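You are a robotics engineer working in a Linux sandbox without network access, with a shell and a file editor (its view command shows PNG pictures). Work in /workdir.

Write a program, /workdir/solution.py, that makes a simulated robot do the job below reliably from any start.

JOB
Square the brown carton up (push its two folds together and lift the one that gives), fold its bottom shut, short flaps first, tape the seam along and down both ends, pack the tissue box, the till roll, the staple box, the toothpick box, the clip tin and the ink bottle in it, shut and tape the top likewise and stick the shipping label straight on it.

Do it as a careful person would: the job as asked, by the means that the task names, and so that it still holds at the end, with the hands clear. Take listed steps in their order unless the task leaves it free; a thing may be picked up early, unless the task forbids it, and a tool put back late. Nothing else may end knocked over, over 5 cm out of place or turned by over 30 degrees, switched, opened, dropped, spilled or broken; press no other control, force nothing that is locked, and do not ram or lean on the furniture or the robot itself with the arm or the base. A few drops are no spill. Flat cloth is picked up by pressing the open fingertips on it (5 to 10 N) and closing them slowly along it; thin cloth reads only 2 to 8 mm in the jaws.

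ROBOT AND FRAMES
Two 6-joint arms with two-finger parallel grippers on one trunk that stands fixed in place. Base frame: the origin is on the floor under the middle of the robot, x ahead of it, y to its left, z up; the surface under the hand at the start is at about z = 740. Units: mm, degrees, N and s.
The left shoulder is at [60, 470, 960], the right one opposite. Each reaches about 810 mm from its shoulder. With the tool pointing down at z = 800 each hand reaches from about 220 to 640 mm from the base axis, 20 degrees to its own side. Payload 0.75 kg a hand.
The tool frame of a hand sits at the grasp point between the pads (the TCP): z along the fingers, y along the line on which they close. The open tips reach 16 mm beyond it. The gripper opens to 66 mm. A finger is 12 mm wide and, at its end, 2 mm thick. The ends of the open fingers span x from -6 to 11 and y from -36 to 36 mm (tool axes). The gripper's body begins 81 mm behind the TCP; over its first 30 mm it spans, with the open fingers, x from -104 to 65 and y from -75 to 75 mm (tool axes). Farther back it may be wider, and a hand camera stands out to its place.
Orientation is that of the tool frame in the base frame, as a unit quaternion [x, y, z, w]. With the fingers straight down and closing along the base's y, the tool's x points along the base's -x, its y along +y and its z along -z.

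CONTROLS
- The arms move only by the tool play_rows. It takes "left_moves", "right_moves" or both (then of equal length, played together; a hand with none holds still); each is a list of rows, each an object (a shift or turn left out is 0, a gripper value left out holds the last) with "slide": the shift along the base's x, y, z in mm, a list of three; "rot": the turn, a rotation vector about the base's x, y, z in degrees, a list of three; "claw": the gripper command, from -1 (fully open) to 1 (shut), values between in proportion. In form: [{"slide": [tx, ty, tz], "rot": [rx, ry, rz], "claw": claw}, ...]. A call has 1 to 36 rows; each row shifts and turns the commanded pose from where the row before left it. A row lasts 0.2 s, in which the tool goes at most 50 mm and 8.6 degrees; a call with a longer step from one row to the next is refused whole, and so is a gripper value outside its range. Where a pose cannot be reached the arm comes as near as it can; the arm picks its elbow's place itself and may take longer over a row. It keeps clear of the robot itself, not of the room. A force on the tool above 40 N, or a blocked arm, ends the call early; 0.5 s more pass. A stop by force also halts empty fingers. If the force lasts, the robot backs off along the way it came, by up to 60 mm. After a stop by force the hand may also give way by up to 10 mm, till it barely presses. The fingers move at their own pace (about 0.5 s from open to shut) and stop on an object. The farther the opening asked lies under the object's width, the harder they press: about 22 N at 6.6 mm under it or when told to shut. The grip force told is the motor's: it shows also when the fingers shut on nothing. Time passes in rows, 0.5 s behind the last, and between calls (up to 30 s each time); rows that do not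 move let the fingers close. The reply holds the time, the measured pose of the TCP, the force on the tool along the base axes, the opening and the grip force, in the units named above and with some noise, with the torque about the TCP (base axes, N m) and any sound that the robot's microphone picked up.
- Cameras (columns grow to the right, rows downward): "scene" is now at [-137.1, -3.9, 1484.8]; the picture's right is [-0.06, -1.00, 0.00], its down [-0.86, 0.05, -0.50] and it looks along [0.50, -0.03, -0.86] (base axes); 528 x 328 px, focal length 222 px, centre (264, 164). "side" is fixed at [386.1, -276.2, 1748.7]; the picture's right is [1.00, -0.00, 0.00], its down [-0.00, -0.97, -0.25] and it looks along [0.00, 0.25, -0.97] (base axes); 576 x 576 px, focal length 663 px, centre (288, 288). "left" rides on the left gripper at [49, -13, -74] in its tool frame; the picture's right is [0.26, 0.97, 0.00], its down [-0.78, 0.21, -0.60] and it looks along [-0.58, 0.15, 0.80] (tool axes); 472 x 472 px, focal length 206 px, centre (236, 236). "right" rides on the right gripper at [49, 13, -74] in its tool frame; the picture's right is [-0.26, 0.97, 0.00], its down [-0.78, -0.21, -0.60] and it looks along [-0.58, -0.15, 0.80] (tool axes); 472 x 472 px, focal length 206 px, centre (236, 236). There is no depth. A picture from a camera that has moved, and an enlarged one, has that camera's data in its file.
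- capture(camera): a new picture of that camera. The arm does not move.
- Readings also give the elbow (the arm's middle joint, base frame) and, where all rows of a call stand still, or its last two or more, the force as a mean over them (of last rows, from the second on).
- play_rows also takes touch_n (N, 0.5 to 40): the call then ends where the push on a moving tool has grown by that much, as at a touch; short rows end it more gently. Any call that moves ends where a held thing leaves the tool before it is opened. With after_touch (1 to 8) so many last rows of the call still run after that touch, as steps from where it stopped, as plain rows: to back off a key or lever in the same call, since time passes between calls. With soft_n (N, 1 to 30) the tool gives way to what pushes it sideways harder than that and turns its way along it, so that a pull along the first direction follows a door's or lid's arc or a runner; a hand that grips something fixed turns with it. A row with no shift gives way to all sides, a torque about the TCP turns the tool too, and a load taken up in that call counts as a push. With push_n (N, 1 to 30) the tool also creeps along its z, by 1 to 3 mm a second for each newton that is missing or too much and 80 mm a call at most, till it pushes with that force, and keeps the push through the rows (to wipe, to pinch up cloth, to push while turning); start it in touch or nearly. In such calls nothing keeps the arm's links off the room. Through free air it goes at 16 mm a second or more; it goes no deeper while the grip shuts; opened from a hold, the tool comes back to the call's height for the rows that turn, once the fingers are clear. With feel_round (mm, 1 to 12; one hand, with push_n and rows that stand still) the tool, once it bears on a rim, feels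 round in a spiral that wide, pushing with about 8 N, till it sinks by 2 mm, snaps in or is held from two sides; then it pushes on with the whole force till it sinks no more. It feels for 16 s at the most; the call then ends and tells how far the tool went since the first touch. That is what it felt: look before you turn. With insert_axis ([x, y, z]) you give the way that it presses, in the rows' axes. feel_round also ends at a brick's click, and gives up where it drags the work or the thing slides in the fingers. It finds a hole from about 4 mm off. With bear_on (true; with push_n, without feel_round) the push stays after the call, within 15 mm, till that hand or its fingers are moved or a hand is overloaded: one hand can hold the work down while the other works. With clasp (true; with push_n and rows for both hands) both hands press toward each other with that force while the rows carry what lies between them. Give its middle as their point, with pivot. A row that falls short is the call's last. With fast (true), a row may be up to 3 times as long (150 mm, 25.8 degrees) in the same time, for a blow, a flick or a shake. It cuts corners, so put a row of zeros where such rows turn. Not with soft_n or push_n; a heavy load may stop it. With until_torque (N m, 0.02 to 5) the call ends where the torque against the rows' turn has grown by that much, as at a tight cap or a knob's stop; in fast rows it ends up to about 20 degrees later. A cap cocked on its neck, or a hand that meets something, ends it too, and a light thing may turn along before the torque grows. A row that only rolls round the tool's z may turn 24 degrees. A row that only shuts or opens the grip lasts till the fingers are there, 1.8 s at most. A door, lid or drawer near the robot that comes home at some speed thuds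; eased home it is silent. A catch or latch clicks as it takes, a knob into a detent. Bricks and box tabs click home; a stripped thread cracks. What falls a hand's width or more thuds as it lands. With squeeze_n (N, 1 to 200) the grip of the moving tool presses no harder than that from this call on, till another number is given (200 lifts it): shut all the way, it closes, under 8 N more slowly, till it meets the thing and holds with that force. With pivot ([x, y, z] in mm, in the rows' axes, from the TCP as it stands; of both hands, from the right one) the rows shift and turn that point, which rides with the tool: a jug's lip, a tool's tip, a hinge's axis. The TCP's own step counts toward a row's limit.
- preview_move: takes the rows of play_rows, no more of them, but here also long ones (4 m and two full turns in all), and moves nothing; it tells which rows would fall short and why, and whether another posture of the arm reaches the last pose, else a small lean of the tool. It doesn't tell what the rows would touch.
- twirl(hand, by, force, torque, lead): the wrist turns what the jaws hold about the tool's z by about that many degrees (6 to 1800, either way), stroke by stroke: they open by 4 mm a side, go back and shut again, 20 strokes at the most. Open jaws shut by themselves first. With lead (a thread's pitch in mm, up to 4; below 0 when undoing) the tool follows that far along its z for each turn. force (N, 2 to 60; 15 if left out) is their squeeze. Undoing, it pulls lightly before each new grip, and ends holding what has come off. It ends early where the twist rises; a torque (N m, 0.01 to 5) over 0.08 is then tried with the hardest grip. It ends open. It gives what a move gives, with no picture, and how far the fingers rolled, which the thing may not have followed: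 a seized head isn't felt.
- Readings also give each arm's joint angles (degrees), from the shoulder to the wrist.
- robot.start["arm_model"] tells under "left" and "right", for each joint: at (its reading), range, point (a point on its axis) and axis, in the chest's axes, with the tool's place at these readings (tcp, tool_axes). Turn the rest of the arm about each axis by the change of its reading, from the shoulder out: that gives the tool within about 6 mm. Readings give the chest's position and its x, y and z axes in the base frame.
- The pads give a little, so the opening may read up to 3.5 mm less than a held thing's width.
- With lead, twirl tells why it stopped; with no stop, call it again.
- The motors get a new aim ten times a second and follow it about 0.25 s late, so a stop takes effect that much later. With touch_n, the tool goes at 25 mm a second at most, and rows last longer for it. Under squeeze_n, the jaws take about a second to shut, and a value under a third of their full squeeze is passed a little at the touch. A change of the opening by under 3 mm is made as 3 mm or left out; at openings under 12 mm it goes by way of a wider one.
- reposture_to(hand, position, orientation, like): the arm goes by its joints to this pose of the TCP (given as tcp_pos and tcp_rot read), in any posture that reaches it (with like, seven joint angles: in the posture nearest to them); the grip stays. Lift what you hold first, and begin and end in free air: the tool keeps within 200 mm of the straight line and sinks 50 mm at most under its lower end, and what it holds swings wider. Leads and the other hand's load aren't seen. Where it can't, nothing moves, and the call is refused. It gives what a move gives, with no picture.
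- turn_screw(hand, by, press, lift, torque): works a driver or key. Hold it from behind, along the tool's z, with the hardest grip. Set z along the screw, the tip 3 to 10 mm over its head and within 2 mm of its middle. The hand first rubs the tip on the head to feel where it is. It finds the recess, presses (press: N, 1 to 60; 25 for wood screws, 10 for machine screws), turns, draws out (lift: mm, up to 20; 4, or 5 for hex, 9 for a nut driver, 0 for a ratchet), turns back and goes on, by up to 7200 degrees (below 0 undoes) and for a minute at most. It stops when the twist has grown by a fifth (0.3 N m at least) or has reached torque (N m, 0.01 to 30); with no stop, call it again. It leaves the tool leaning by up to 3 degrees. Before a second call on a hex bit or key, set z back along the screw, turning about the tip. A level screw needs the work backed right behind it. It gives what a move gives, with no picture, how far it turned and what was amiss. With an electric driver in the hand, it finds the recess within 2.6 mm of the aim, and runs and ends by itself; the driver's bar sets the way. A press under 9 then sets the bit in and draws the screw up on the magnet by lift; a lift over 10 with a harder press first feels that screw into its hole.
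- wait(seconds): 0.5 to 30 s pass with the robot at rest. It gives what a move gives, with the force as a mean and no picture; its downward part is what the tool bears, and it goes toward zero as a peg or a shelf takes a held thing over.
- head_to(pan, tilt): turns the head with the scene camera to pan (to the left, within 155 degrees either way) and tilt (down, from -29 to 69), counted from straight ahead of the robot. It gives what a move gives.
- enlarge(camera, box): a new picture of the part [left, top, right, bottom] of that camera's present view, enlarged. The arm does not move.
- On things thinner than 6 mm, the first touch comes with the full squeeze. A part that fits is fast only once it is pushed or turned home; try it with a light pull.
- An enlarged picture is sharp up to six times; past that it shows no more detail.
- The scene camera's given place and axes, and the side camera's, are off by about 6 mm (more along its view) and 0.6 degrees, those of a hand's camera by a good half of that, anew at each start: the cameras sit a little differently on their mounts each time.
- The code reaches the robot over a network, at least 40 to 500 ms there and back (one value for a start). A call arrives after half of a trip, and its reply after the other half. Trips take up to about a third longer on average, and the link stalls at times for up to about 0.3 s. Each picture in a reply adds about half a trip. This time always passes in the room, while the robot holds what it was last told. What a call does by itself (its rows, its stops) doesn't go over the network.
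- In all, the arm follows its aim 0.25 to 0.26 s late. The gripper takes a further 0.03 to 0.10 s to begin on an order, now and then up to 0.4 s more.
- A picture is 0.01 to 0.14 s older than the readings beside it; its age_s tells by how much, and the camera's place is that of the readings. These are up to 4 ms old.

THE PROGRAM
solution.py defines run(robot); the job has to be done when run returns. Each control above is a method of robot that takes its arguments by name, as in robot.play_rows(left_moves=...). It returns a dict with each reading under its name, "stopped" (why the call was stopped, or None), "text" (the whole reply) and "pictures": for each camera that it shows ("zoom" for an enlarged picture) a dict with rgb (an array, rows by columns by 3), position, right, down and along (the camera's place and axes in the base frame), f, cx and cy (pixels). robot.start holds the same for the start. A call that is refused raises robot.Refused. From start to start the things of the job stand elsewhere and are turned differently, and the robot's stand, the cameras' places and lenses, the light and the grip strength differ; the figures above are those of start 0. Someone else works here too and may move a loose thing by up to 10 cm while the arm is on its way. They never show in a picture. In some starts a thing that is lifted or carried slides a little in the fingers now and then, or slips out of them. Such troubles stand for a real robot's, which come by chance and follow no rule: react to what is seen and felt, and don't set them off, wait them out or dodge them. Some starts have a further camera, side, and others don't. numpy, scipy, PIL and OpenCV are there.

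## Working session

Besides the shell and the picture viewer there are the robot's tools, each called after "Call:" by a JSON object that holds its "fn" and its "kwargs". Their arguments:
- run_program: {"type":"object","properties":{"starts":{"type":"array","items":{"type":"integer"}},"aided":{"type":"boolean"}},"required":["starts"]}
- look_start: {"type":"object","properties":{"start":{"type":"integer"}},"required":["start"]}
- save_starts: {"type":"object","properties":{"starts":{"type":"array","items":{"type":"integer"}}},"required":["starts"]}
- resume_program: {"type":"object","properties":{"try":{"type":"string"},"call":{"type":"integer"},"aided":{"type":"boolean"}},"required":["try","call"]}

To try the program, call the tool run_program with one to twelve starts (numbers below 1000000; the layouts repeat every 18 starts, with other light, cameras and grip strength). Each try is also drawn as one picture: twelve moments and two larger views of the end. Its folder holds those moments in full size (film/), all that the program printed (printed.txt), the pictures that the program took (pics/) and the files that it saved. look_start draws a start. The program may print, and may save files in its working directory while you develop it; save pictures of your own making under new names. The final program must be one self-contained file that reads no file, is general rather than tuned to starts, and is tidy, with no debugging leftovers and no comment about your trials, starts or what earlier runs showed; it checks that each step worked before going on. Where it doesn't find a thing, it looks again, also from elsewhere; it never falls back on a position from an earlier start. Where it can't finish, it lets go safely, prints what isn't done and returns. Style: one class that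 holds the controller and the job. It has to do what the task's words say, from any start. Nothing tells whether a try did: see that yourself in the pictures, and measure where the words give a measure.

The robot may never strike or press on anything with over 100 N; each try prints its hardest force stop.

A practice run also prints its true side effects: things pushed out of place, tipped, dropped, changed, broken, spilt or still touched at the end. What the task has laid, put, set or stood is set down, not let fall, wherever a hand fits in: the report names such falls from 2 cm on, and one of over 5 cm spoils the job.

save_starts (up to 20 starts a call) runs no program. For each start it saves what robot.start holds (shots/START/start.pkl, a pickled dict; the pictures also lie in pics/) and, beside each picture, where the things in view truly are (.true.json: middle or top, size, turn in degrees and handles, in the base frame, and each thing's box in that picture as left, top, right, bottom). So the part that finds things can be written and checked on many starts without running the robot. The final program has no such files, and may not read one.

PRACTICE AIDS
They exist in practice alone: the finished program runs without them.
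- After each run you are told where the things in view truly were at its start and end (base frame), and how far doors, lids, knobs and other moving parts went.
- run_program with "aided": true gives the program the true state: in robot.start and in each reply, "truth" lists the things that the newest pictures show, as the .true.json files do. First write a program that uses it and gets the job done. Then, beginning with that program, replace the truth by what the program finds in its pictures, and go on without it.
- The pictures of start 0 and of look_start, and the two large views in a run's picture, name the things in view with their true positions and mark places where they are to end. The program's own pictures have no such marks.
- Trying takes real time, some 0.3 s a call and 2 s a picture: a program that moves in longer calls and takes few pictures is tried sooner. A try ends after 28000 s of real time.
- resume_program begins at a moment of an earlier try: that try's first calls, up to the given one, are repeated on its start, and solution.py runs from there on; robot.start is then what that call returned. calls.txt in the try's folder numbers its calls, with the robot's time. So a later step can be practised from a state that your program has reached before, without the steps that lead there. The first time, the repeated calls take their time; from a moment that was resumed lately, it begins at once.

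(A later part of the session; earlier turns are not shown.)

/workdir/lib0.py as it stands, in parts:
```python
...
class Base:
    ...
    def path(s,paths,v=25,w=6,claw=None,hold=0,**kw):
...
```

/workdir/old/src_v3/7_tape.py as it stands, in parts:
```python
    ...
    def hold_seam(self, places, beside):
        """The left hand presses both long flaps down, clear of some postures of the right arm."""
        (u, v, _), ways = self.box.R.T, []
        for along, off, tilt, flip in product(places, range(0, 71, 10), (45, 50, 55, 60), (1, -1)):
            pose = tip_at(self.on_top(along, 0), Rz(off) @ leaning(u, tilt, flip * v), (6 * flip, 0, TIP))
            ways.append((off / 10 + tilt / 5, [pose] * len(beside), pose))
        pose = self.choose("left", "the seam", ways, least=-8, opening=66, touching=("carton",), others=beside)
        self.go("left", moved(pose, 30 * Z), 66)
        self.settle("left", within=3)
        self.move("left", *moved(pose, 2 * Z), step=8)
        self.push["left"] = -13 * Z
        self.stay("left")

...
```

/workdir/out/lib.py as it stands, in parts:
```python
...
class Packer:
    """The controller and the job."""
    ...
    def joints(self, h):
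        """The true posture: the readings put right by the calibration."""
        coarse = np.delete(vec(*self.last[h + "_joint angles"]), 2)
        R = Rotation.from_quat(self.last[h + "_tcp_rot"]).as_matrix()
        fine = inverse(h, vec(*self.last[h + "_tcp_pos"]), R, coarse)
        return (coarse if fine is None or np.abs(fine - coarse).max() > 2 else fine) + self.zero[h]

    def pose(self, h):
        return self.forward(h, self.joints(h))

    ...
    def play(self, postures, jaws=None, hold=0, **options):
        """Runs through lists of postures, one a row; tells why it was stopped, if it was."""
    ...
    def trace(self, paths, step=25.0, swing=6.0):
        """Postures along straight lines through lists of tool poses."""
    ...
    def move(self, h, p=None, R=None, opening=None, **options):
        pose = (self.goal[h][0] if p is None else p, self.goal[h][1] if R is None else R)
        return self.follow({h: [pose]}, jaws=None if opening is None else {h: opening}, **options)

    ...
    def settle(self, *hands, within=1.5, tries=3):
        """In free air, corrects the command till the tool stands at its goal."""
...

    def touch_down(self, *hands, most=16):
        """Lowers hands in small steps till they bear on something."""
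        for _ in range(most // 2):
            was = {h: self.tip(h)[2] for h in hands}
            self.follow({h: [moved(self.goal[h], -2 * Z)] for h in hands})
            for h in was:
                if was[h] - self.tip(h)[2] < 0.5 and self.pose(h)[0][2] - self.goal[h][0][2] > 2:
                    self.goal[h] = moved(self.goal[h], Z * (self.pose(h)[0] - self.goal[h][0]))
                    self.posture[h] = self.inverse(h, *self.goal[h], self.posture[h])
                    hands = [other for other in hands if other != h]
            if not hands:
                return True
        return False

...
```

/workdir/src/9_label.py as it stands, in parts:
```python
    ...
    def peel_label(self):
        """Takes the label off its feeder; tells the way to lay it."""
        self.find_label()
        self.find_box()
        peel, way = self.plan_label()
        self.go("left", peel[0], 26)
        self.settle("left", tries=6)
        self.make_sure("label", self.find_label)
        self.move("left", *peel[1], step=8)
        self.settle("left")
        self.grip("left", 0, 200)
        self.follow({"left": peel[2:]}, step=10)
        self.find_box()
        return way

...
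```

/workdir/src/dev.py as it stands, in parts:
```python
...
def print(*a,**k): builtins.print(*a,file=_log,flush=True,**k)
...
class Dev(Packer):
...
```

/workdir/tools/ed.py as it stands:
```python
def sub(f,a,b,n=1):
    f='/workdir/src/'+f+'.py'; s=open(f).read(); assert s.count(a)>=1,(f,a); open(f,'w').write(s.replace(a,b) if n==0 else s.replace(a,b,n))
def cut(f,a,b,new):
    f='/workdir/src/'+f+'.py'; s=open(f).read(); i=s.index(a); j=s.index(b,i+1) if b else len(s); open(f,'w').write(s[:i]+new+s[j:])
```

View /workdir/out/m.png

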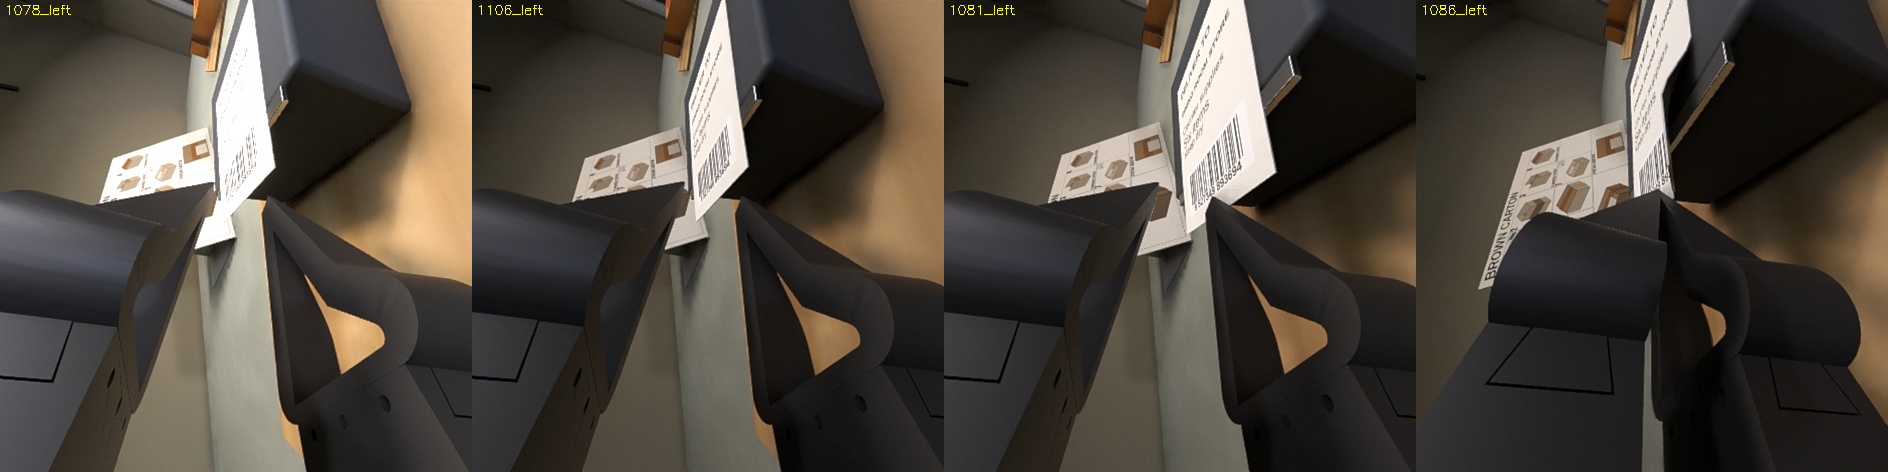

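```bash
cd /workdir && python3 - <<'E'
import sys; sys.path.insert(0,'tools')
from ed import *
sub('3_motion','''    def touch_down(self''','''    def creep(self, h, pose):
        """Goes straight to a pose in short steps, each of which makes up for what the joints still lag."""
        for q in self.trace({h: [pose]}, step=5)[h]:
            if self.play({h: [q]}):
                raise Moved(f"something is in the {h} hand's way")
            self.trim[h] = np.clip(self.trim[h] + 0.8 * (q - self.joints(h)), -6, 6)

    def touch_down(self''')
sub('9_label','''        self.settle("left", tries=6)
''','''        self.settle("left", within=3)
''')
sub('9_label','''        self.move("left", *peel[1], step=8)
''','''        self.creep("left", peel[1])
''')
E
cat src/dev.py full.py b.sh
```

```text
import builtins, pickle, base64, json, traceback, zlib
np.set_printoptions(precision=1,suppress=True,linewidth=200)
_log=open('log.txt','w')
def print(*a,**k): builtins.print(*a,file=_log,flush=True,**k)
A=vec
def upright(x, y, yaw, corner=90.0): return Box(vec(x, y, TABLE + HINGE[FRONT] + FLAP), Rz(yaw), corner)
def on_level(view, pixels, z):
    d = rays(view, pixels)
    return view.p + d * (z - view.p[2]) / d[..., 2:]
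I=lambda v:np.round(v).astype(int)
def pack_view(v): return (np.clip(v.rgb+.5,0,255).astype(np.uint8),)+tuple(v[1:])
EDGE=[230,260,230,245,320,240,255,290,260,245,240,270,280,260,235,245,300,240]
LAY=[(420,-77),(485,-79),(441,-155),(462,-31),(518,-66),(490,-182),(452,-121),(503,-135),(492,-126),(449,-75),(480,-128),(516,-139),(506,-128),(510,-205),(451,-81),(455,-93),(538,-184),(493,-114)]
SIDES=('front','right','back','left')
def true_box(truth,near):
    T={t['name'][13:]:t for t in truth if t['name'].startswith('brown carton')}
    now=lambda n,d=0:T.get(n,{}).get('now',d)
    cs=[now(n,None) for n in('left wall','right wall')]+[180-now('back wall') if 'back wall' in T else None]; cs=[c for c in cs if c is not None]
    corner=np.mean(cs) if cs else 90.
    fl=min(near.lower)>80; up,lo=(tuple(now(f'{k} {e} flap',d) for k in SIDES) for e,d in(('bottom',90*(fl or min(near.upper)>80)),('top',90*(fl and min(near.upper)>80))))
    names=[n for k in SIDES for n in((k+' wall' if k!='front' else ''),k+' bottom flap',k+' top flap')]
    def res(x,R0):
        R=turn(x[3:6])@R0; P=panels(Box(x[:3],R,x[6],up,lo)); o=[[(x[6]-corner)*(3 if cs else .01)]]
        for i,n in enumerate(names):
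            if n in T:
                o.append(P[i][1]-T[n]['centre'])
                if 'axis' in T[n]: o.append(60*np.cross(P[i][0][:,0 if i%3 else 2],T[n]['axis']))
        return np.concatenate(o)
    f,R0=min(((least_squares(res,np.r_[near.middle,0,0,0,corner],args=(near.R@M,)),near.R@M) for M in(np.eye(3),Rx(180),Ry(180),Rz(180))),key=lambda c:c[0].cost)
    x=f.x; R=turn(x[3:6])@R0; c=x[6]; sw=lambda a,o:tuple(a[i] for i in o)
    bs=[Box(x[:3],R,c,up,lo),Box(x[:3],R@Rz(180),c,sw(up,(2,3,0,1)),sw(lo,(2,3,0,1))),Box(x[:3],R@Rx(180),180-c,sw(lo,(2,1,0,3)),sw(up,(2,1,0,3))),Box(x[:3],R@Ry(180),180-c,sw(lo,(0,3,2,1)),sw(up,(0,3,2,1)))]
    return min(bs,key=lambda b:norm(turn_of(b.R@near.R.T)))
class Dev(Packer):
    n=0
    def __init__(s,robot,state=None):
        s.reply=robot.start; s.known={}
        if state:
            s.robot=robot; s.__dict__.update(pickle.loads(zlib.decompress(base64.b64decode(state))))
            s.things.pop('red tape gun',0); s.__dict__.setdefault('gun_home',s.gun); s.__dict__.setdefault('goods',{}); s.__dict__.setdefault('packed',[]); s.__dict__.setdefault('doubt',dict.fromkeys(GOODS,0)); s.forms={k:Good(*v) for k,v in s.__dict__.get('forms',GOODS).items()}
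            s.__dict__.setdefault('gains',{'scene':A(1.04,.96,1),'left':A(.99,.97,1.04),'right':A(1,.96,1.05)})
            for a,b in(('gun','tape gun'),('tape gun board','gun board'),('label feeder','label')):
                if a in s.things: s.things[b]=s.things.pop(a)
            s.things.pop('shipping label',0); s.__dict__.setdefault('label',A(577,174,0))
            if len(s.__dict__.get('grasp',''))==3: s.grasp=holding_gun(np.zeros(3),np.eye(3),*s.grasp)
            if 'box' in s.__dict__: s.box=Box(*s.box)
            if 'wide' in s.__dict__: s.wide=View(*s.wide)
            if 'left_tcp_pos' in robot.start: s.last=robot.start
        else: super().__init__(robot)
        for t in robot.start.get('truth',[]): s.known[t['name']]=t
    def call(s,name,**k):
        r=super().call(name,**k); s.n+=1; s.reply=r
        if r.get('stopped'): print(f'   [{s.n}] STOP',r['stopped'][:110])
        if r.get('heard') and not s.rolling: print(f'   [{s.n}] HEARD',r['heard'])
        for l in r.get('text','').split('\n'):
            if name=='play_rows' and not l.startswith(('clock','left_','right_','chest','head','left joints','right joints','stopped','heard','truth','stops so far')) and l: print(f'   [{s.n}] TEXT',l[:170])
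        for t in r.get('truth',[]): s.known[t['name']]=t
        return r
    def save(s,tag=''):
        open(f'ck_{s.n}.pkl','wb').write(s.state()); print('CHECKPOINT',s.n,tag,'t=%.0f'%s.last['clock'])
    def dump(s,tag,**d):
        d={k:pack_view(v) if isinstance(v,View) else v for k,v in d.items()}
        pickle.dump(d|{'truth':s.reply.get('truth'),'known':s.known,'q':{h:s.joints(h) for h in HANDS},'open':{h:s.opening(h) for h in HANDS}},open(f'd_{s.n:04d}_{tag}.pkl','wb'))
    def need(s,name):
        for c in('scene','left','right','side'):
            if any(t['name']==name for t in s.reply.get('truth',[])): return True
            try: s.call('capture',camera=c)
            except Exception: pass
    def resync(s,h):
        if s.n>60: print(f'[{s.n}] RESYNC',h,s.trim[h]+s.posture[h]-s.joints(h))
        super().resync(h)
    def thing(s,name): return s.known.get(name)
    def cs(s):
        T={t['name']:t for t in s.reply.get('truth',[])}; o=''
        for n in('brown carton','brown carton inside'):
            if n in T: t=T[n]; o+=f"{n[13:15]}{I(t.get('centre',t.get('top')))} yaw={t['yaw']:.0f} tilt={t.get('tilt')} "; break
        for n,t in sorted(T.items()):
            if 'now' in t and abs(t['now']-90)>2.5 and abs(t['now'])>2.5: o+=''.join(w[0].upper() if i==0 else w[0] for i,w in enumerate(n.split()[2:4]))+f"={t['now']:.0f} "
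        print('      ',o)
    def ts(s,name):
        t=[t for t in s.reply.get('truth',[]) if t['name']==name]; print('      ',t and {k:v for k,v in t[0].items() if k not in('box','size')})
    def true_grip(s):
        t=[t for t in s.reply.get('truth',[]) if t['name']=='red tape gun']
        if not t: return None
        p,R=s.pose('right'); c,h=(A(*t[0]['centre'])-p)@R,(A(*t[0]['handles'][0])-p)@R; d=c-h
        a=np.degrees(np.arctan2(-d[0],d[2])); w=np.degrees(np.arcsin(d[1]/norm(d)))-10
        return a,w,h+3.6*unit(d*(1,0,1)),t[0]
    def fresh(s,name): return next((t for t in s.reply.get('truth',[]) if t['name']==name),None)
    def locate(s,name,view,*a,**k):
        r=super().locate(name,view,*a,**k); s.q=s.qq=max(r[0],s.q if s.tries else 0); s.tries+=1; Dev.view=view; Dev.fitted=r; return r
    tries=0; q=0; frame=None
    def qs(s): o=f'q={s.q:.2f}'+(f'x{s.tries}' if s.tries>1 else ''); s.tries=0; return o
    def state(s):
        d={k:v for k,v in s.__dict__.items() if k not in('robot','reply')}|{'last':{k:v for k,v in s.last.items() if k not in('pictures','truth','text')}}
        if 'box' in d: d['box']=tuple(s.box)
        d['forms']={k:tuple(v) for k,v in s.forms.items()}
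        if 'wide' in d: d['wide']=(None,)+tuple(s.wide[1:])
        return zlib.compress(pickle.dumps(d))
    def keep(s,tag,st,*a): pickle.dump({'view':pack_view(Dev.view),'state':st,'args':a,'truth':s.reply.get('truth')},open(f'v_{s.n:04d}_{tag}.pkl','wb'))
    def seek(s,name,near,*a):
        st=s.state()
        try: p=super().seek(name,near,*a)
        finally: s.keep('seek',st,name)
        t=s.fresh({'label':'shipping label','tape gun':'red tape gun'}.get(name,name)); d=norm(p[:2]-near[:2]); q=s.qs()
        if (d>7 and s.n>70) or p[3] or s.q<.37: print(f'[{s.n}]',name,I(p),q,'moved %.0f'%d,t and f"err {I(wrap(p[:3]-A(*t['centre'][:2],t['yaw']),180))} z {t['foot_top_z'][0]:.0f} tilt {t['tilt']}" or '')
        return p
    def find_box(s,*a,**k):
        st,was=s.state(),s.box
        try: super().find_box(*a,**k)
        finally: s.keep('box',st,*map(tuple,a))
        b=s.box; e=''
        if s.fresh('brown carton') or s.fresh('brown carton back wall'):
            t=true_box(s.reply['truth'],b); s.frame=(t.middle,t.R); e=f'err {I(measures(b)-measures(t))} dz {b.middle[2]-t.middle[2]:.0f}'
        d=I(measures(b)-measures(was))[:4]; q=s.qs()
        if abs(d).max()>3 or s.qq<.5 or k: print(f'[{s.n}] box','L' if lies(b) else 'U',I(measures(b)),q,'off',d,e)
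    def look_closer(s,h,name,p):
        st=s.state()
        try: d=super().look_closer(h,name,p); q=s.qs(); (norm(d)>7 or s.qq<.4 or len(s.held[h])) and print(f'[{s.n}]','held' if len(s.held[h]) else 'closer',h[0],name[:4],I(d),q); return d
        except Moved: print(f'[{s.n}] closer',h,name,'MOVED',s.qs()); raise
        finally: s.keep('closer',st,h,name,p)
    def tape_seam(s):
        try: super().tape_seam()
        except Exception as e: print(f'[{s.n}] ABORT',repr(e)); raise
    def make_sure(s,name,f):
        try: super().make_sure(name,f)
        except Moved: print(f'[{s.n}] MOVED',name); raise
    def rel(s):
        G=s.pose('right')[1]@s.grasp[1].T; pin=s.grasp[0]+3*s.grasp[1][:,2]-GRIP; a=-heading(s.grasp[1][::2,2]); o=f"at {I((s.tip('right')-s.on_top(0,0))@s.box.R)} lean {np.degrees(np.arcsin(G[2,1])):.0f} a={a:.0f} pin {I(pin)} wag {I(turn_of(s.grasp[1]@holding_gun(0*Z,np.eye(3),a)[1].T)[::2])} {s.qs()}"
        t=s.fresh('red tape gun')
        if t and s.frame: o+=f" TRUE {I((A(*t['centre'])+G@ROLLER-s.frame[0])@s.frame[1]-54*Z)}"
        return o
    rolling=False
    def find_grasp(s):
        st=s.state()
        try: super().find_grasp()
        finally: s.keep('held',st)
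        if not s.rolling: print(f'[{s.n}] grasp',s.rel())
    def roll(s,*a):
        s.rolling=True; o=super().roll(*a); s.rolling=False; print(f'[{s.n}]',*(f'{x:g}' for x in (*a,0,0)[:6]),s.rel(),'st',I(s.steer),o if o!='None' else ''); return o
    def peek(s,c,P,mm):
        if c=='scene': return s.zoom(A(*P),mm)
        cam=s.mounted(c,View(None,0,0,205.5,A(235.5,235.5))) if c in HANDS else view_of(s.call('capture',camera=c)['pictures'][c])
        size=2*cam.centre+1; half=size*min(.5,cam.f*mm/max(1,(P-cam.p)@cam.R[:,2])/size[1]); at=np.clip(project(cam,A(*P)),half,size-half)
        s.call('enlarge',camera=c,box=[int(b) for b in(*(at-half),*(at+half))])
    def feltf(s,h):
        q=s.joints(h); cmd=inverse(h,*s.aim[h],q-s.zero[h])
        d=cmd+s.zero[h]+sag(h,q)-q-wind_up(h,q,*s.load[h])
        J=np.column_stack([wind_up(h,q,e,s.point[h]) for e in np.eye(3)])
        return np.linalg.lstsq(J/JOINT_FRICTION[:,None],d/JOINT_FRICTION,rcond=None)[0]
    def show(s,tag='',hs=HANDS,C=np.eye(3)):
        o=f'[{s.n}] {tag}'
        for h in hs:
            p,R=s.pose(h); gp,gR=s.goal[h]
            try: f=I(s.feltf(h)@C)
            except Exception: f=None
            o+=f' | {h[0]} e={I((p+R@s.point[h]-gp-gR@s.point[h])@C)} r={norm(turn_of(R@gR.T)):.0f} f={f} op={s.opening(h):.0f}'
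        print(o)
    def adjust(s,place,sightings):
        0 and s.dump('cal',place=place,mount=dict(s.mount),sightings=[(c,q,pack_view(v),(r[0][1:],r[1])) for c,q,v,r in sightings])
        super().adjust(place,sightings); print('views',len(sightings),'flat',s.flat)
    def squeeze(s,place,*a):
        super().squeeze(place,*a)
        if a[0] in(135,): s.show(f'th={a[0]} span={s.span():.0f}',C=Rz(place[2]))
    def prise_open(s,k):
        r=super().prise_open(k); print('prise',k,r,'ground %.1f dent %.0f'%(s.ground,s.__dict__.get('dent',99))); return r
    verbose=False
    def grip(s,h,o,*k):
        if o==12 and s.opening(h)>1: s.show('release',[h])
        r=super().grip(h,o,*k)
        if k==(200,): print(f'[{s.n}] grip',h,r,s.last[h+'_gripper_force'])
        return r
    def follow(s,paths,*a,**k):
        r=super().follow(paths,*a,**k)
        if s.verbose: s.show(hs=list(paths),C=s.box.R); s.cs()
        return r
def checkpointed(*names):
    for nm in names:
        def f(s,*a,_f=getattr(Dev,nm),_n=nm,**k): s.save(_n); return _f(s,*a,**k)
        setattr(Dev,nm,f)
def verbose(*names):
    for nm in names:
        def f(s,*a,_f=getattr(Dev,nm),**k):
            Dev.verbose=True
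            try: return _f(s,*a,**k)
            finally: Dev.verbose=False
        setattr(Dev,nm,f)
def after(name,f):
    g=getattr(Dev,name)
    def w(s,*a,**k): r=g(s,*a,**k); f(s); return r
    setattr(Dev,name,w)
def stepwise(look=None):
    f=Dev.follow
    def g(s,paths,*a,**k):
        for i in range(len(next(iter(paths.values())))):
            r=f(s,{h:p[i:i+1] for h,p in paths.items()},*a,**k)
            if look: look(s)
            if r: return r
    Dev.follow=g

def tape_contrast(s,view,marks):
    c=Packer.tape_contrast(s,view,marks); top=len(marks)>50
    s.digits=('tape' if top else s.digits)+' '+''.join(str(min(9,int(20*x))) for x in c[::5 if top else 2]); s.dump('tape',view=view,marks=marks)
    if s.digits.count(' ')==3: print(f'[{s.n}]',s.digits)
    return c
Dev.tape_contrast=tape_contrast
def check_label(s,place):
    try: Packer.check_label(s,place)
    finally:
        q,x,_=Dev.fitted; print('label q=%.2f'%q,'at',I((A(*x[:2],0)-s.box.middle)@s.box.R)[:2],'yaw %.1f'%wrap(x[2]-heading(s.box.R[:,1]),180))
Dev.check_label=check_label
def run(robot):
    b=Dev(robot,STATE)
    S=['get_bearings','square_up','shut','tape','turn_over','pack','shut','tape','label_box']
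    for k in range(b.__dict__.get('stage',0),len(S)):
        b.stage=k
        if k: b.save(S[k])
        getattr(b,S[k])()
    b.peek('scene',b.on_top(0,0),130); print('ALL DONE')
#!/bin/bash
# b.sh exp.py [checkpoint.pkl]
cd /workdir; cat src/[0-9]*.py src/dev.py > solution.py
if [ -n "$2" ]; then echo "STATE='$(base64 -w0 $2)'" >> solution.py; else echo "STATE=None" >> solution.py; fi
cat $1 >> solution.py
cat >> solution.py <<'EOT'
_run=run
def run(robot):
    try: _run(robot)
    except Exception as e:
        print('CRASH',repr(e),[(f.name,f.lineno) for f in traceback.extract_tb(e.__traceback__)][2:])
    robot.head_to(pan=120,tilt=-20)
EOT
python3 -m py_compile solution.py
```

```bash
cd /workdir && cat src/5_square.py src/6_fold.py
```

```text
    # ---- squaring the carton up ----

    def others(self, *but):
        return [b for name, bs in self.things.items() if name not in ("table", "carton") + but for b in bs]

    def floor_room(self, points, place, *but):
        """The least level distance from some points, given in the axes of a place, to what stands on the table."""
        balls = carried(np.column_stack([points, np.zeros((len(points), 2))]), vec(*place[:2], TABLE), Rz(place[2]))
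        return gaps(balls, [(R, middle, half + 500 * Z) for R, middle, half in self.others(*but)]).min()

    def lying_place(self, step, least, most, ahead=0):
        """The place, within some shifts of the lying carton, at which the hands fit best for a step of squaring up."""
        reach = LONG + 2 * SHORT * cos(step[0])
        rim = border((LONG + reach) / 2, 130) + ((reach - LONG) / 2, 0)
        beside = at_folds(np.zeros(3), *step[:4], off=4)
        hands = np.vstack([carried(hand_balls(h, 24), *beside[h]) for h in HANDS])

        def cost(place):
            nearest = min(place[0] + Rz(place[2])[0, :2] @ p for p in ((-LONG, -40), (LONG, -60), (reach, -40)))
            qs = [self.inverse(h, *pose) for at in (step, EASING[0], EASING[-1])
                  for h, pose in at_folds(place, *at[:4]).items()]
            if nearest < self.edge or min(map(margin, qs)) < 4:
                return np.inf
            rub = min(self.floor_room(rim, self.flat + (place - self.flat) * k) + 3 - (6 + step[0] / 6) * k ** 4
                      for k in np.linspace(0.2, 1, 5))
            room = gaps(carried(hands, vec(*place[:2], 0), Rz(place[2])), self.others()).min()
            return (max(0, 18 + step[0] / 6 - room) ** 2 + 3 * min(0, rub) ** 2 + max(0, 12 - min(map(slack, qs))) ** 2
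                    + norm((place - self.flat) * (1, 1, 4)) / 10 + (max(0, ahead - place[0]) / 2) ** 2)

        dice = np.random.default_rng(2)
        best = (cost(self.flat) - 25, self.flat)
        for k in range(2500):
            shift = dice.uniform(least, most) if k < 1800 else best[1] - self.flat + dice.normal(0, (10, 4, 1.5))
            place = self.flat + np.clip(shift, least, most)
            best = min(best, (cost(place), place), key=first)
        if not np.isfinite(best[0]):
            raise Trouble("there is no place at which both hands reach the carton's folds")
        return best[1]

    def sliding(self, h, place, spots):
        """Tool poses that keep a fingertip on a spot of the flat carton while it slides to a place."""
        ways = []
        for spot, tilt, aside in product(spots, (10, 25, 38, 50), range(-60, 61, 15)):
            on = [vec(*p[:2], TABLE + 8) + Rz(p[2]) @ vec(*spot, 0) for p in np.linspace(self.flat, place, 5)]
            C = Rz(heading(on[0] - shoulder(h)) + aside)
            poses = [tip_at(p, leaning(C[:, 0], tilt, C[:, 1]), HEEL) for p in on]
            ways.append((tilt / 10 + abs(aside) / 20 - spot[1] / 40, poses, poses))
        return self.choose(h, "the flat carton", ways, least=6, opening=8, touching=("table", "carton"))

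    def slide_flat(self, place):
        """Presses the fingertips on the flat carton and draws it to a place; it takes both hands to turn it."""
        try:
            paths = {"left": self.sliding("left", place, [(-65, 0), (-80, -105), (-40, -105)])}
        except Trouble:
            paths = {}
            place = self.flat + 0.7 * (place - self.flat + (Rz(place[2]) - Rz(self.flat[2]))[:, 0] * SHORT) * (1, 1, 0)
        paths["right"] = self.sliding("right", place, [(90, 0), (90, -40)])
        for h in paths:
            self.go(h, moved(paths[h][0], 40 * Z), 8)
        self.make_sure("carton", self.find_flat)
        self.follow({h: paths[h][:1] for h in paths}, step=10)
        for h in paths:
            self.push[h] = unit(paths[h][-1][0] - paths[h][0][0] - Z) * 2 - Z * 7
        self.stay(*paths)
        self.follow(paths, step=10, hold=1)
        behind = {h: (paths[h][-1][0] - self.pose(h)[0]) * (1, 1, 0) for h in paths}
        self.follow({h: [moved(paths[h][-1], behind[h])] for h in paths}, step=6, hold=1)
        self.ease()
        self.follow({h: [moved(paths[h][-1], 60 * Z)] for h in paths})
        self.flat = place

    def squeeze(self, place, corner, lift, left_tilt, right_tilt, force):
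        """Pushes the folds together till the carton's corner has that angle."""
        u = Rz(place[2])[:, 0]
        self.push = {"left": u * min(force, 12) - Z * (3 + force / 2) * (lift == 0), "right": -u * force}
        poses = at_folds(place, corner, lift, left_tilt, right_tilt)
        shifts = {"left": self.ground * Z, "right": -u * self.dent * force / 15}
        self.follow({h: [moved(poses[h], shifts[h])] for h in HANDS}, step=np.clip(corner / 4, 2, 7))

    def span(self):
        return norm(self.tip("right") - self.tip("left"))

    def prise_open(self, higher):
        """Pushes the flat carton's folds together and lifts the right one; tells whether the carton gave."""
        u = Rz(self.flat[2])[:, 0]
        beside = at_folds(self.flat, *PRISING[0][:4], off=6)
        self.point = {h: TOE for h in HANDS}
        for h in HANDS:
            self.go(h, moved(beside[h], 70 * Z), 24)
        self.make_sure("carton", self.find_box)
        self.follow({h: [moved(beside[h], 16 * Z)] for h in HANDS}, step=15)
        self.settle(*HANDS)
        self.follow({"left": [moved(beside["left"], 4 * Z)], "right": [beside["right"]]}, step=5)
        self.touch_down(*HANDS)
        self.ground = (self.goal["left"][0] - beside["left"][0])[2]
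        self.shift("right", Z * higher)
        self.settle("right", within=0.8)
        self.shift("right", -u * 16, step=4)
        self.push = {"left": u * 4 - Z * 6, "right": -u * 4}
        self.stay(*HANDS)
        start = dict(self.goal)
        self.flat[:2] += (u * ((self.tip("left") - vec(*self.flat[:2], 0)) @ u + LONG + 1))[:2]
        if -8 < 2 * (LONG + SHORT) - self.span() < 18:
            self.push = {"left": u * 10 - Z * 8, "right": -u * 10}
            self.stay(*HANDS)
            self.dent = np.clip(2 * (LONG + SHORT) - self.span(), -8, 14)
            for step in PRISING:
                self.squeeze(self.flat, *step)
            self.find_box(lying(*self.flat, PRISING[-1][0]))
            if self.box.corner > 25:
                return True
            self.follow({h: [start[h]] for h in HANDS}, step=8)
        self.ease()
        self.follow({h: [moved(beside[h], 4 * Z), moved(beside[h], 90 * Z)] for h in HANDS}, step=15)
        return False

    def overbend(self):
        """Squeezes the opened carton past square and lets it spring back."""
        u, end = Rz(self.flat[2])[:, 0], self.lying_place(EASING[-1], (-30, -80, 0), (80, 0, 0), ahead=400)
        for step in SQUARING:
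            self.flat = self.flat - u * 6 * (step[0] > 100)
            self.squeeze(self.flat, *step)
        for step, place in zip(EASING, np.linspace(self.flat, end, len(EASING))):
            self.squeeze(place, *step)
        self.follow({h: [moved(self.goal[h], by)] for h, by in zip(HANDS, (10 * Z - 14 * u, 60 * u))}, step=7)
        self.shift("left", 110 * Z - 30 * u)
        self.things["carton"] = panels(lying(*end, 78))
        self.park(*HANDS)
        self.flat, self.box = end, lying(*end, 78)

    def stand_up(self, spot):
        """Takes the open carton by a long flap and stands it at a place."""
        box, ways = self.box, []
        high = HINGE[FRONT] + (BOARD / 2 if min(box.lower) > 80 else FLAP)
        start = measures(box)[:3]
        spot[2] = start[2] + wrap(spot[2] - start[2], 180)
        boxes = []
        for roll, part in STANDING:
            x, y, yaw = start + (spot - start) * part
            boxes.append(box._replace(middle=vec(x, y, box.middle[2]), R=Rz(yaw)))
            if lies(box):
                boxes[-1] = Box(vec(x, y, TABLE + 82 * cos(roll) + high * sin(roll)), Rz(yaw) @ Rx(90 - roll),
                                box.corner, (roll / 5 - 18,) * 4, box.lower)
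        for along, slant, flip in product((-40, 0, 40), range(-48, 49, 8), (1, -1)):
            poses = [pinching(step, BACK, along, 48, slant, flip) for step in boxes]
            poses = [backed(poses[0], 50)] + poses + [backed(poses[-1], 60)]
            ways.append((abs(along) / 8 + abs(slant) / 16, poses, poses))
        poses = self.choose("right", "a flap of the carton", ways, opening=60, touching=("carton",))
        self.go("right", poses[0], 60)
        self.settle("right", within=3)
        self.make_sure("carton", self.find_box)
        self.move("right", *poses[1], step=12)
        if self.pinch_flap("right"):
            self.follow({"right": poses[2:-1]}, step=15, hold=1, squeeze_n=26)
            self.box = boxes[-1]
        self.release_flap("right", 36)
        self.move("right", *backed(self.goal["right"], 60), step=15)
        self.find_box(box)

    def work_place(self, best=FOLDING_PLACE):
        """The free place for the standing carton that is nearest to the one at which the hands work best."""
        rated = []
        for x, y in product(range(320, 520, 5), range(-420, -80, 5)):
            room = self.floor_room(border(108, 83), (x, y, best[2]))
            cramped = 30 * max(0, best[3] - room) + 3 * max(0, self.edge + 115 - x)
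            rated.append((abs(x - best[0]) + abs(y - best[1]) + cramped, x, y))
        return vec(*min(rated)[1:], best[2])

    def place_flat(self):
        for near_enough in (9, 9, 12, 16, 20):
            place = self.lying_place(PRISING[0], (-220, -80, -15), (40, 80, 35))
            if norm((place - self.flat) * (1, 1, 3)) < near_enough:
                break
            self.slide_flat(place)
            self.find_flat()

    def stand_at(self, best):
        for _ in range(4):
            with suppress(Moved):
                self.stand_up(self.work_place(best))
            if not lies(self.box):
                return
        raise Trouble("the carton does not stand")

    def square_up(self):
        self.find_flat()
        for higher in (0.5, 2, 0, 3, 1, 2, 0, 4):
            with suppress(Moved):
                self.place_flat()
                if self.prise_open(higher):
                    self.overbend()
            self.find_flat(2, 20, 50)
            if self.box.corner > 60:
                return self.stand_at(FOLDING_PLACE)
        raise Trouble("the flat carton does not give")

    # ---- folding the flaps ----

    def on_top(self, along, across, up=0.0):
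        """A point counted from the middle of the carton's shut top."""
        return self.box.middle + self.box.R @ vec(along, across, HINGE[FRONT] + BOARD + up)

    def behind_flap(self, k, along, out, fold):
        p, F = on_flap(self.box, k, along, out, fold)
        return p - 3 * F[:, 1]

    def expect(self, *upper):
        self.box = self.box._replace(upper=upper)
        contents = [b for name in self.packed for b in good_blocks(self.forms[name], *self.berth(name))]
        self.things["carton"] = panels(self.box) + contents

    def bend(self, k, folds, place):
        """Pinches a flap, slides the carton by it to a place and leads the flap through some folds."""
        box, ways = self.box._replace(middle=vec(*place[:2], self.box.middle[2]), R=Rz(place[2]), corner=90.0), []
        for along, slant, flip in product((-20, 0, 20), range(-40, 41, 8), (1, -1)):
            poses = [pinching(self.box, k, along, out, slant, flip) for out in (95, 55)]
            poses += [pinching(box, k, along, 55, slant, flip, fold) for fold in folds]
            poses.append(pinching(box, k, along, 95, slant, flip, folds[-1]))
            ways.append((abs(along) / 10 + abs(slant) / 8, poses, poses))
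        poses = self.choose("right", "a flap", ways, opening=8, touching=("carton",), least=-6)
        self.go("right", poses[0], 36)
        self.settle("right", within=3)
        self.make_sure("carton", self.find_box)
        self.move("right", *poses[1], step=15)
        way_out = poses[0]
        if self.pinch_flap("right"):
            way_out = poses[-1]
            self.follow({"right": poses[2:-1]}, step=10)
            self.box = folded(box, k, folds[-1])
        self.release_flap("right", 24)
        self.move("right", *way_out, step=15)
        self.find_box()

    def crease(self):
        """Bends the short flaps in between the long ones, which holds the carton square."""
        for k in (LEFT, RIGHT) * 3:
            if self.box.upper[k] < 14 and max(self.box.lower) < 45:
                with suppress(Moved):
                    self.bend(k, (15, 35, 56, 28), self.work_place())

    def drag(self, place):
        """Presses the folded flaps down and slides the carton by them to a place."""
        folds = self.box.upper
        self.go("right", self.astride(0, 80), 66)
        self.press_flaps(0)
        self.box = self.box._replace(middle=vec(*place[:2], self.box.middle[2]))
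        self.press_flaps(0)
        self.ease()
        self.move("right", *self.astride(0, 80), step=12)
        self.expect(*folds)
        self.find_box()

    def bring(self, best):
        """Slides the standing carton to its place for some work, unless it is there."""
        for _ in range(4):
            place, k = self.work_place(best), LEFT if self.box.upper[LEFT] < 75 else BACK
            off = measures(self.box)[:3] - place
            with suppress(Moved, NoWay):
                if self.box.upper[BACK] < 38 and norm(off * (1, 1, 3)) > (22 if k == LEFT else 45):
                    self.bend(k, [self.box.upper[k]], place)
                elif norm(off[:2]) > 35:
                    self.drag(place)

    def fold_short_flaps(self):
        """Each hand folds a short flap; the right hand's open jaws then hold both down."""
        (u, v, _), now = self.box.R.T, self.box.upper
        self.point = {h: vec(0, 0, TIP) for h in HANDS}
        self.box = self.box._replace(corner=90.0)
        self.expect(now[FRONT], 106, now[BACK], 106)
        right = [tip_at(self.behind_flap(RIGHT, 14, 58 + fold / 8, fold), axes(-Z, -u), (0, -34, TIP))
                 for fold in (now[RIGHT] - 14, *np.maximum(now[RIGHT], (30, 55, 64, 72, 78, 92, 104)))]
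        ways = []
        for tilt, off, flip in product((35, 40, 45, 50), (0, 10, 20), (1, -1)):
            poses = [tip_at(self.behind_flap(LEFT, -14, 60 - fold / 5.5, fold), Rz(off) @ leaning(u, tilt, flip * v))
                     for fold in (now[LEFT] - 14, *np.maximum(now[LEFT], (30, 58, 80, 95, 106, 106, 106)))]
            ways.append((tilt / 3 + off / 3, poses, poses))
        left = self.choose("left", "the left short flap", ways, opening=16, touching=("carton",), least=-3,
                           others=[self.inverse("right", *pose) for pose in right])
        self.expect(*now)
        self.go("right", moved(right[0], 50 * Z), 66)
        self.go("left", backed(left[0], 30), 16)
        self.make_sure("carton", self.find_box)
        self.follow({"left": left[:1], "right": right[:1]}, step=15)
        self.settle(*HANDS, within=2.5)
        self.follow({"left": left[1:], "right": right[1:]}, step=8)
        self.expect(now[FRONT], 104, now[BACK], 104)
        self.shift("left", 60 * Z - 70 * u, step=15)
        self.find_box()

    def fold_near_flap(self):
        """The left hand pinches the near flap and holds it bent over the short ones."""
        now, ways = self.box.upper, []
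        self.expect(90, 90, now[BACK], 90)
        for slant, along, flip in product((54, 58, 62, 66, 70), (-55, -65), (1, -1)):
            poses = [pinching(self.box, FRONT, along - 20, 100, slant, flip, now[FRONT])]
            poses += [pinching(self.box, FRONT, along, 55, slant, flip, f) for f in np.linspace(now[FRONT], 58, 5)]
            ways.append((abs(slant - 58) / 3, poses[1:], poses))
        poses = self.choose("left", "the near long flap", ways, opening=4, touching=("carton",), least=-3)
        self.expect(*now)
        self.go("left", poses[0], 30)
        self.settle("left", within=2.5)
        self.move("left", *poses[1], step=12)
        if not self.pinch_flap("left"):
            raise Moved("the fingers miss the near long flap")
        self.push["left"] = self.box.R @ (0, 2, -6)
        self.follow({"left": poses[2:]}, step=8)
        self.expect(58, 88, now[BACK], 88)

    def astride(self, along, up):
        """The pose of the right hand with a fingertip over each long flap."""
        return tip_at(self.on_top(along, 0, up), self.box.R @ leaning(-X, 20, Y))

    def press_flaps(self, along):
        self.push["right"] = -12 * Z
        self.move("right", *self.astride(along, 2), step=8)
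        self.expect(90, 90, 90, 90)

    def fold_far_flap(self):
        """The right hand draws the far flap over, takes the near one from the left hand and presses both down."""
        def behind(fold):
            return tip_at(self.behind_flap(BACK, 15, 68, fold), self.astride(0, 0)[1], (0, 34, TIP))

        self.shift("right", self.box.R @ (15, 0, 125))
        self.find_box()
        start = behind(self.box.upper[BACK] - 14)
        self.go("right", moved(start, 40 * Z), 66)
        self.move("right", *start)
        for fold in (25, 45, 64, 66, 68, 70):
            self.push = {"left": self.box.R @ (0, 4.5, -4), "right": self.box.R @ (0, -3.5 * cos(fold), -5 * sin(fold))}
            self.follow({"left": [self.goal["left"]], "right": [behind(fold)]}, step=8)
            self.box = folded(self.box, BACK, fold - 6)
            self.find_box(flaps=[BACK])
            if self.box.upper[BACK] > 54:
                self.ease("left")
                self.release_flap("left", 16)
                self.move("left", *backed(self.goal["left"], 80), step=15)
                self.press_flaps(-15)
                self.ease()
                self.move("right", *self.astride(-15, 80), step=12)
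                return
        raise Moved("the carton slides away under the far long flap")

    def let_go(self):
        """Opens the hands and takes them out of the way."""
        self.ease()
        for h in HANDS:
            if self.opening(h) < 16:
                self.release_flap(h, 24)
            self.park(h)

    def shut(self):
        for _ in range(5):
            with suppress(Moved):
                if self.box.upper[LEFT] < 75:
                    self.crease()
                    self.bring(FOLDING_PLACE)
                    self.fold_short_flaps()
                else:
                    self.bring(TAPING_PLACE)
                self.fold_near_flap()
                self.fold_far_flap()
            near, right, far, left = self.box.upper
            self.expect(near / 2, right, far / 2, left)
            self.let_go()
            self.find_box(flaps=(BACK, LEFT, RIGHT))
            if self.box.upper[BACK] > 38 and self.box.upper[LEFT] > 75:
                return
        raise Trouble("the flaps do not stay folded")
```

```bash
cd /workdir && cat src/7_tape.py
```

```text
    # ---- taping ----

    def taping(self, along, across, up, lean):
        """The gun's pose with its roller at a place by the seam and its handle leaning ahead."""
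        u, v, _ = self.box.R.T
        R = axes(v, Z * sin(lean) - u * cos(lean))
        return self.on_top(along, across, up) - R @ ROLLER, R

    def hold_flap(self):
        """The left hand holds the near flap down, out of the gun's way; tells at what angle to hold the gun."""
        self.go("right", self.astride(55, 80), 66)
        self.settle("right", within=3)
        self.make_sure("carton", self.find_box)
        self.press_flaps(55)
        self.find_box()
        guns = [self.taping(*step[:4]) for step in sum(sum(TAPING, ()), PASSING) + CUTTING[:4]]
        ways = [(-angle / 4, [holding_gun(*gun, angle, 15) for gun in guns], angle) for angle in range(-55, -19, 5)]
        angle = self.choose("right", "tape the seam", ways, touching=("carton",), others=[PARK], opening=22)
        beside = [self.posture["right"]] + [self.inverse("right", *holding_gun(*gun, angle, 15)) for gun in guns[::2]]
        self.things["taping"], ways = [block for gun in guns for block in gun_blocks(*gun)], []
        self.things["taping"] += [(R, middle, half + 38) for R, middle, half in self.things["trunk"]]
        for off, tilt, roll in product(range(20, 71, 10), range(40, 66, 5), range(0, 360, 15)):
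            pose = tip_at(self.on_top(-30, -54, 3), self.box.R @ Rz(off) @ leaning(X, tilt, Y) @ Rz(roll))
            if abs(pose[1][2, 1]) < cos(tilt) - 0.08:
                ways.append((off / 10 + tilt / 5, [pose] * len(beside), pose))
        pose = self.choose("left", "hold the carton", ways, want=15, opening=6, touching=("carton",), others=beside)
        del self.things["taping"]
        self.go("left", moved(pose, 30 * Z), 6)
        self.settle("left", within=2)
        self.move("left", *pose, step=8)
        self.push["left"] = -13 * Z
        self.stay("left")
        self.leave_seam("right")
        if norm(self.pose("left")[0] - pose[0]) > 15:
            raise Moved("the left hand has slipped off the carton")
        return angle

    def leave_seam(self, h):
        if self.push[h].any():
            self.ease(h)
            self.move(h, *backed(moved(self.goal[h], 25 * Z), 30))

    def raising(self, place, tilts, *grasp):
        """The tool poses that hold the lying gun by its handle and raise it on its nose."""
        p, R = self.lying_gun(*place)
        return [holding_gun(p + R @ (NOSE - Ry(rise) @ NOSE), R @ Ry(rise), 90 - rise - tilt, *grasp)
                for rise, tilt in zip(range(0, 61, 10), np.linspace(*tilts, 7))]

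    def carry_gun(self, p, R):
        """Takes the tool to have this pose in the gun's axes."""
        self.held["right"], self.point["right"] = carried(GUN_BALLS, -p @ R, R.T), (ROLLER - p) @ R
        self.load["right"], self.grasp = (GUN_WEIGHT * Z, (GUN_MIDDLE - p) @ R), (p, R)

    def holding(self, p, G, give=0.0):
        """The tool pose that has the held gun at p, G, if it gives by some degrees in the jaws."""
        return p + G @ (GRIP + Rz(give) @ (self.grasp[0] - GRIP)), G @ Rz(give) @ self.grasp[1]

    def pinch(self):
        """Where the jaws hold the gun, in its axes, and the fingers' angle to its handle."""
        return self.grasp[0] + 3 * self.grasp[1][:, 2], -heading(self.grasp[1][::2, 2])

    def find_grasp(self):
        """Looks how the gun sits in the hand."""
        (tcp, R), (p, S) = self.pose("right"), self.grasp

        def gun(x):
            G = R @ S.T @ turn(x[3:])
            return tcp + R @ S.T @ (GRIP - p) + G @ (x[:3] - GRIP), G

        view = self.zoom(gun(np.zeros(6))[0], 150)
        slipped = product((-20, 0, 20), [0], [0], (-14, 0, 14), range(-30, 31, 10), [0])
        for guesses in (np.outer((-4, 0, 4), np.eye(6)[5]), slipped):
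            quality, x, _ = self.locate("tape gun", view, lambda x: posed(GUN, *gun(x)), guesses, (4, 3, 3, 3, 3, 2))
            if quality > 0.45:
                p, G = gun(x)
                return self.carry_gun((tcp - p) @ G, G.T @ R)
        raise Trouble("the tape gun is not in the hand")

    def hang_gun(self, tilts, angle=0):
        """Tilts the hand step by step till the gun's weight has swung it to an angle to the fingers."""
        ways = []
        for x, spin in product((400, 460, 520), (0, 20, 35, 50)):
            poses = [(vec(x, np.clip(self.gun[1], -560, -480), 1080), Rz(spin) @ leaning(X, tilt, Y)) for tilt in tilts]
            ways.append((spin / 10 + norm(poses[0][0] - self.goal["right"][0]) / 20, poses, poses))
        poses = self.choose("right", "hang the gun", ways, touching=("table", "gun board", "sheet"))
        for tilt, pose in zip(tilts, poses):
            self.move("right", *pose, step=15, swing=3)
            at, now = self.pinch()
            self.carry_gun(*tip_at(at, Ry(np.clip(now + tilt, -30, 30) - now - tilt) @ self.grasp[1], (0, 0, 3)))
            self.find_grasp()
            if self.pinch()[1] < angle + 2:
                break

    def take_gun(self, angle):
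        if "tape gun" not in self.things:
            self.park("right")
        self.find_gun()
        ways = []
        for tilts in product((0, 10, 20), (15, 30)):
            poses = self.raising(self.gun, tilts)
            poses.append(moved(poses[-1], (-30, 0, 70)))
            ways.append((sum(tilts) / 5, poses, poses))
        poses = self.choose("right", "the tape gun", ways, opening=60, touching=("tape gun", "table", "gun board"))
        self.go("right", backed(poses[0], 50), 60)
        self.settle("right", within=3)
        self.make_sure("tape gun", self.find_gun)
        self.move("right", *poses[0], step=12)
        self.settle("right")
        if not 17 < self.grip("right", 0, 200) < 26:
            self.grip("right", 60)
            self.move("right", *backed(poses[0], 70))
            raise Moved("the fingers miss the tape gun's handle")
        del self.things["tape gun"]
        self.carry_gun(*holding_gun(np.zeros(3), np.eye(3), 15))
        self.follow({"right": poses[1:]}, step=14)
        self.hang_gun(range(18 - angle, 49 - angle, 5), angle)
        self.hang_gun([-angle])

    def put_gun_back(self):
        self.hang_gun([-15])
        (ahead, _, high), angle = self.pinch()[0] - GRIP, self.pinch()[1]
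        poses = self.raising(self.gun_home, (10, 30 - angle), -ahead, high - 7)[::-1]
        self.move("right", *moved(poses[0], 25 * Z), step=15, swing=3)
        self.settle("right", within=3)
        self.unload("right")
        self.follow({"right": poses}, step=10, swing=3, hold=1)
        self.grip("right", 60)
        self.move("right", *backed(poses[-1], 70), step=15)

    def reaching(self, along, across, up, lean):
        """As taping, but the handle leans farther ahead where the arm would be stretched."""
        while lean < 40 and slack(self.inverse("right", *self.holding(*self.taping(along, across, up, lean)))) < 8:
            lean += 2
        return self.taping(along, across, up, lean)

    def pass_gun(self, steps):
        self.follow({"right": [self.holding(*self.reaching(*step)) for step in steps]}, step=18)

    def roll(self, along, across, up, lean, ahead=0, down=0):
        """Rolls the gun to a place, pushing ahead or down, and looks where it has got to; tells what was heard."""
        push, (p, G) = vec(ahead, 0, -down), self.reaching(along, across, up, lean)
        self.push["right"], give = self.box.R @ push, -ahead * cos(lean - 8) * 1.6
        more = 90 - heading(self.grasp[1][:, 1]) if self.give and not give else give - self.give
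        pose = self.holding(p + self.box.R @ (self.felt * (push != 0) + self.steer), G, more)
        if self.move("right", *pose, step=5 if push.any() else 8, swing=1.2 if push.any() else 2):
            raise Moved("the tape gun was stopped")
        heard = str(self.last.get("heard"))
        behind = (pose[0] + pose[1] @ self.point["right"] - self.tip("right")) @ self.box.R - self.steer
        self.steer, self.give = np.clip(self.steer + 0.6 * behind * (push == 0), -35, 35), give
        self.find_grasp()
        off = (self.tip("right") - self.on_top(along, across, up)) @ self.box.R * (push != 0)
        if norm(off) > 25:
            raise Moved("the roller has slipped off the carton")
        self.felt = np.clip(off, -8, 8)
        return heard

    def lay_tape(self, steps):
        """Rolls the gun along. Where no tape is heard, it presses as hard as the grip bears and tries either side."""
        def unrolls(step, firm, aside):
            return "rip" in self.roll(*np.multiply(step, (1, 1, 1, 1, firm, firm)) + (0, aside, 0, 0, 0, 0))

        laid, firm = steps[0][:3] if unrolls(steps[0], 0.55, 0) else np.inf, 1
        for step in steps:
            for harder, aside in ((0, 0), (0.3, 0), (0.3, 0), (0, 5), (0, -5)):
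                strain = math.degrees(math.acos(self.grasp[1][1, 1]))
                firm = np.clip(firm + (harder if strain < 7 else -0.15 * (strain > 8.5)), 0.6, 1.6)
                laid = step[:3] if unrolls(step, firm, aside) else laid
                if norm(np.subtract(step[:3], laid)) < 24:
                    break
            if norm(np.subtract(step[:3], laid)) > 45:
                raise Moved("no tape comes off the gun")

    def tape_seam(self):
        """Rolls the tape up the left end, along the seam and down the right end, and cuts it."""
        self.go("right", self.holding(*self.taping(*PASSING[0])))
        for steps in (PASSING[1:3], PASSING[3:]):
            self.settle("right", within=2)
            self.find_grasp()
            self.pass_gun(steps)
        self.settle("right", within=1)
        self.find_grasp()
        self.felt, self.steer, self.give = np.zeros(3), np.zeros(3), 0
        for free, laying in TAPING:
            for step in free + free[-1:] * 3:
                if norm(self.tip("right") - self.on_top(*step[:3])) > 3.5:
                    self.roll(*step)
            self.lay_tape(laying)
        for step in CUTTING:
            if self.roll(*step).endswith("snap"):
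                break
        self.expect(90, 90, 90, 90)

    def lift_gun(self):
        """Takes the gun off the carton and past its right end."""
        along = (self.tip("right") - self.box.middle) @ self.box.R[:, 0]
        self.ease("right")
        if along > LONG:
            self.follow({"right": [moved(self.goal["right"], self.box.R @ by) for by in ((35, 0, 10), (80, 0, 60))]})
        else:
            self.pass_gun(PASSING[-2::-1] if along < -LONG else ((along, 0, 80, 15), PASSING[0]))

    def tape_contrast(self, view, marks):
        """How much the strip on which the tape belongs differs from the card beside it, at each of some marks."""
        across = np.array(marks)[:, None] + np.outer(range(-40, 41, 2), self.box.R[:, 1])
        shades = np.log(sample(view.rgb, project(view, across)) + 3)
        return np.linalg.norm(shades[:, 12:29].mean(1) - shades[:, np.r_[:5, -5:0]].mean(1), axis=1)

    def bare_length(self):
        """How many mm of the seam and of the ends' upper parts show no tape."""
        seam = [self.on_top(along, 0) for along in range(-100, 101, 2)]
        contrasts = [self.tape_contrast(self.zoom(self.on_top(0, 0), 130), seam)]
        for h in HANDS:
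            end = [self.on_top(side(h) * (LONG + BOARD), 0, -down) for down in range(12, 47, 2)]
            contrasts.append(self.tape_contrast(self.glance(h, self.on_top(side(h) * 220, -40, 90), end[-1]), end))
            self.park(h)
        return 2 * (np.concatenate(contrasts) < 0.07).sum()

    def tape(self):
        for _ in range(4):
            self.bring(TAPING_PLACE)
            with suppress(Moved, Trouble):
                self.attempt(self.take_gun, self.hold_flap())
                self.find_box(self.box._replace(upper=(90, 90, 52, 90)))
                self.tape_seam()
            if len(self.held["right"]):
                with suppress(Moved):
                    self.lift_gun()
                    self.leave_seam("left")
                    self.put_gun_back()
            self.leave_seam("left")
            self.park(*HANDS)
            self.find_gun()
            self.find_box(self.box._replace(upper=(50, 90, 50, 90)))
            if self.box.upper[BACK] > 65 and self.bare_length() < 10:
                return
        raise Trouble("the tape does not stay on the seam")
```

```bash
cd /workdir && cat >> src/dev.py <<'E'
def creep(s,h,pose):
    play,errs=s.play,[]
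    def p(*a,**k): r=play(*a,**k); errs.append(int(round((s.pose(h)[0]-s.goal[h][0])[2]))); return r
    s.play=p
    try: Packer.creep(s,h,pose)
    finally: del s.play; print('label creep dz',errs)
Dev.creep=creep
E
./b.sh full.py
```

```text
(no output)
```

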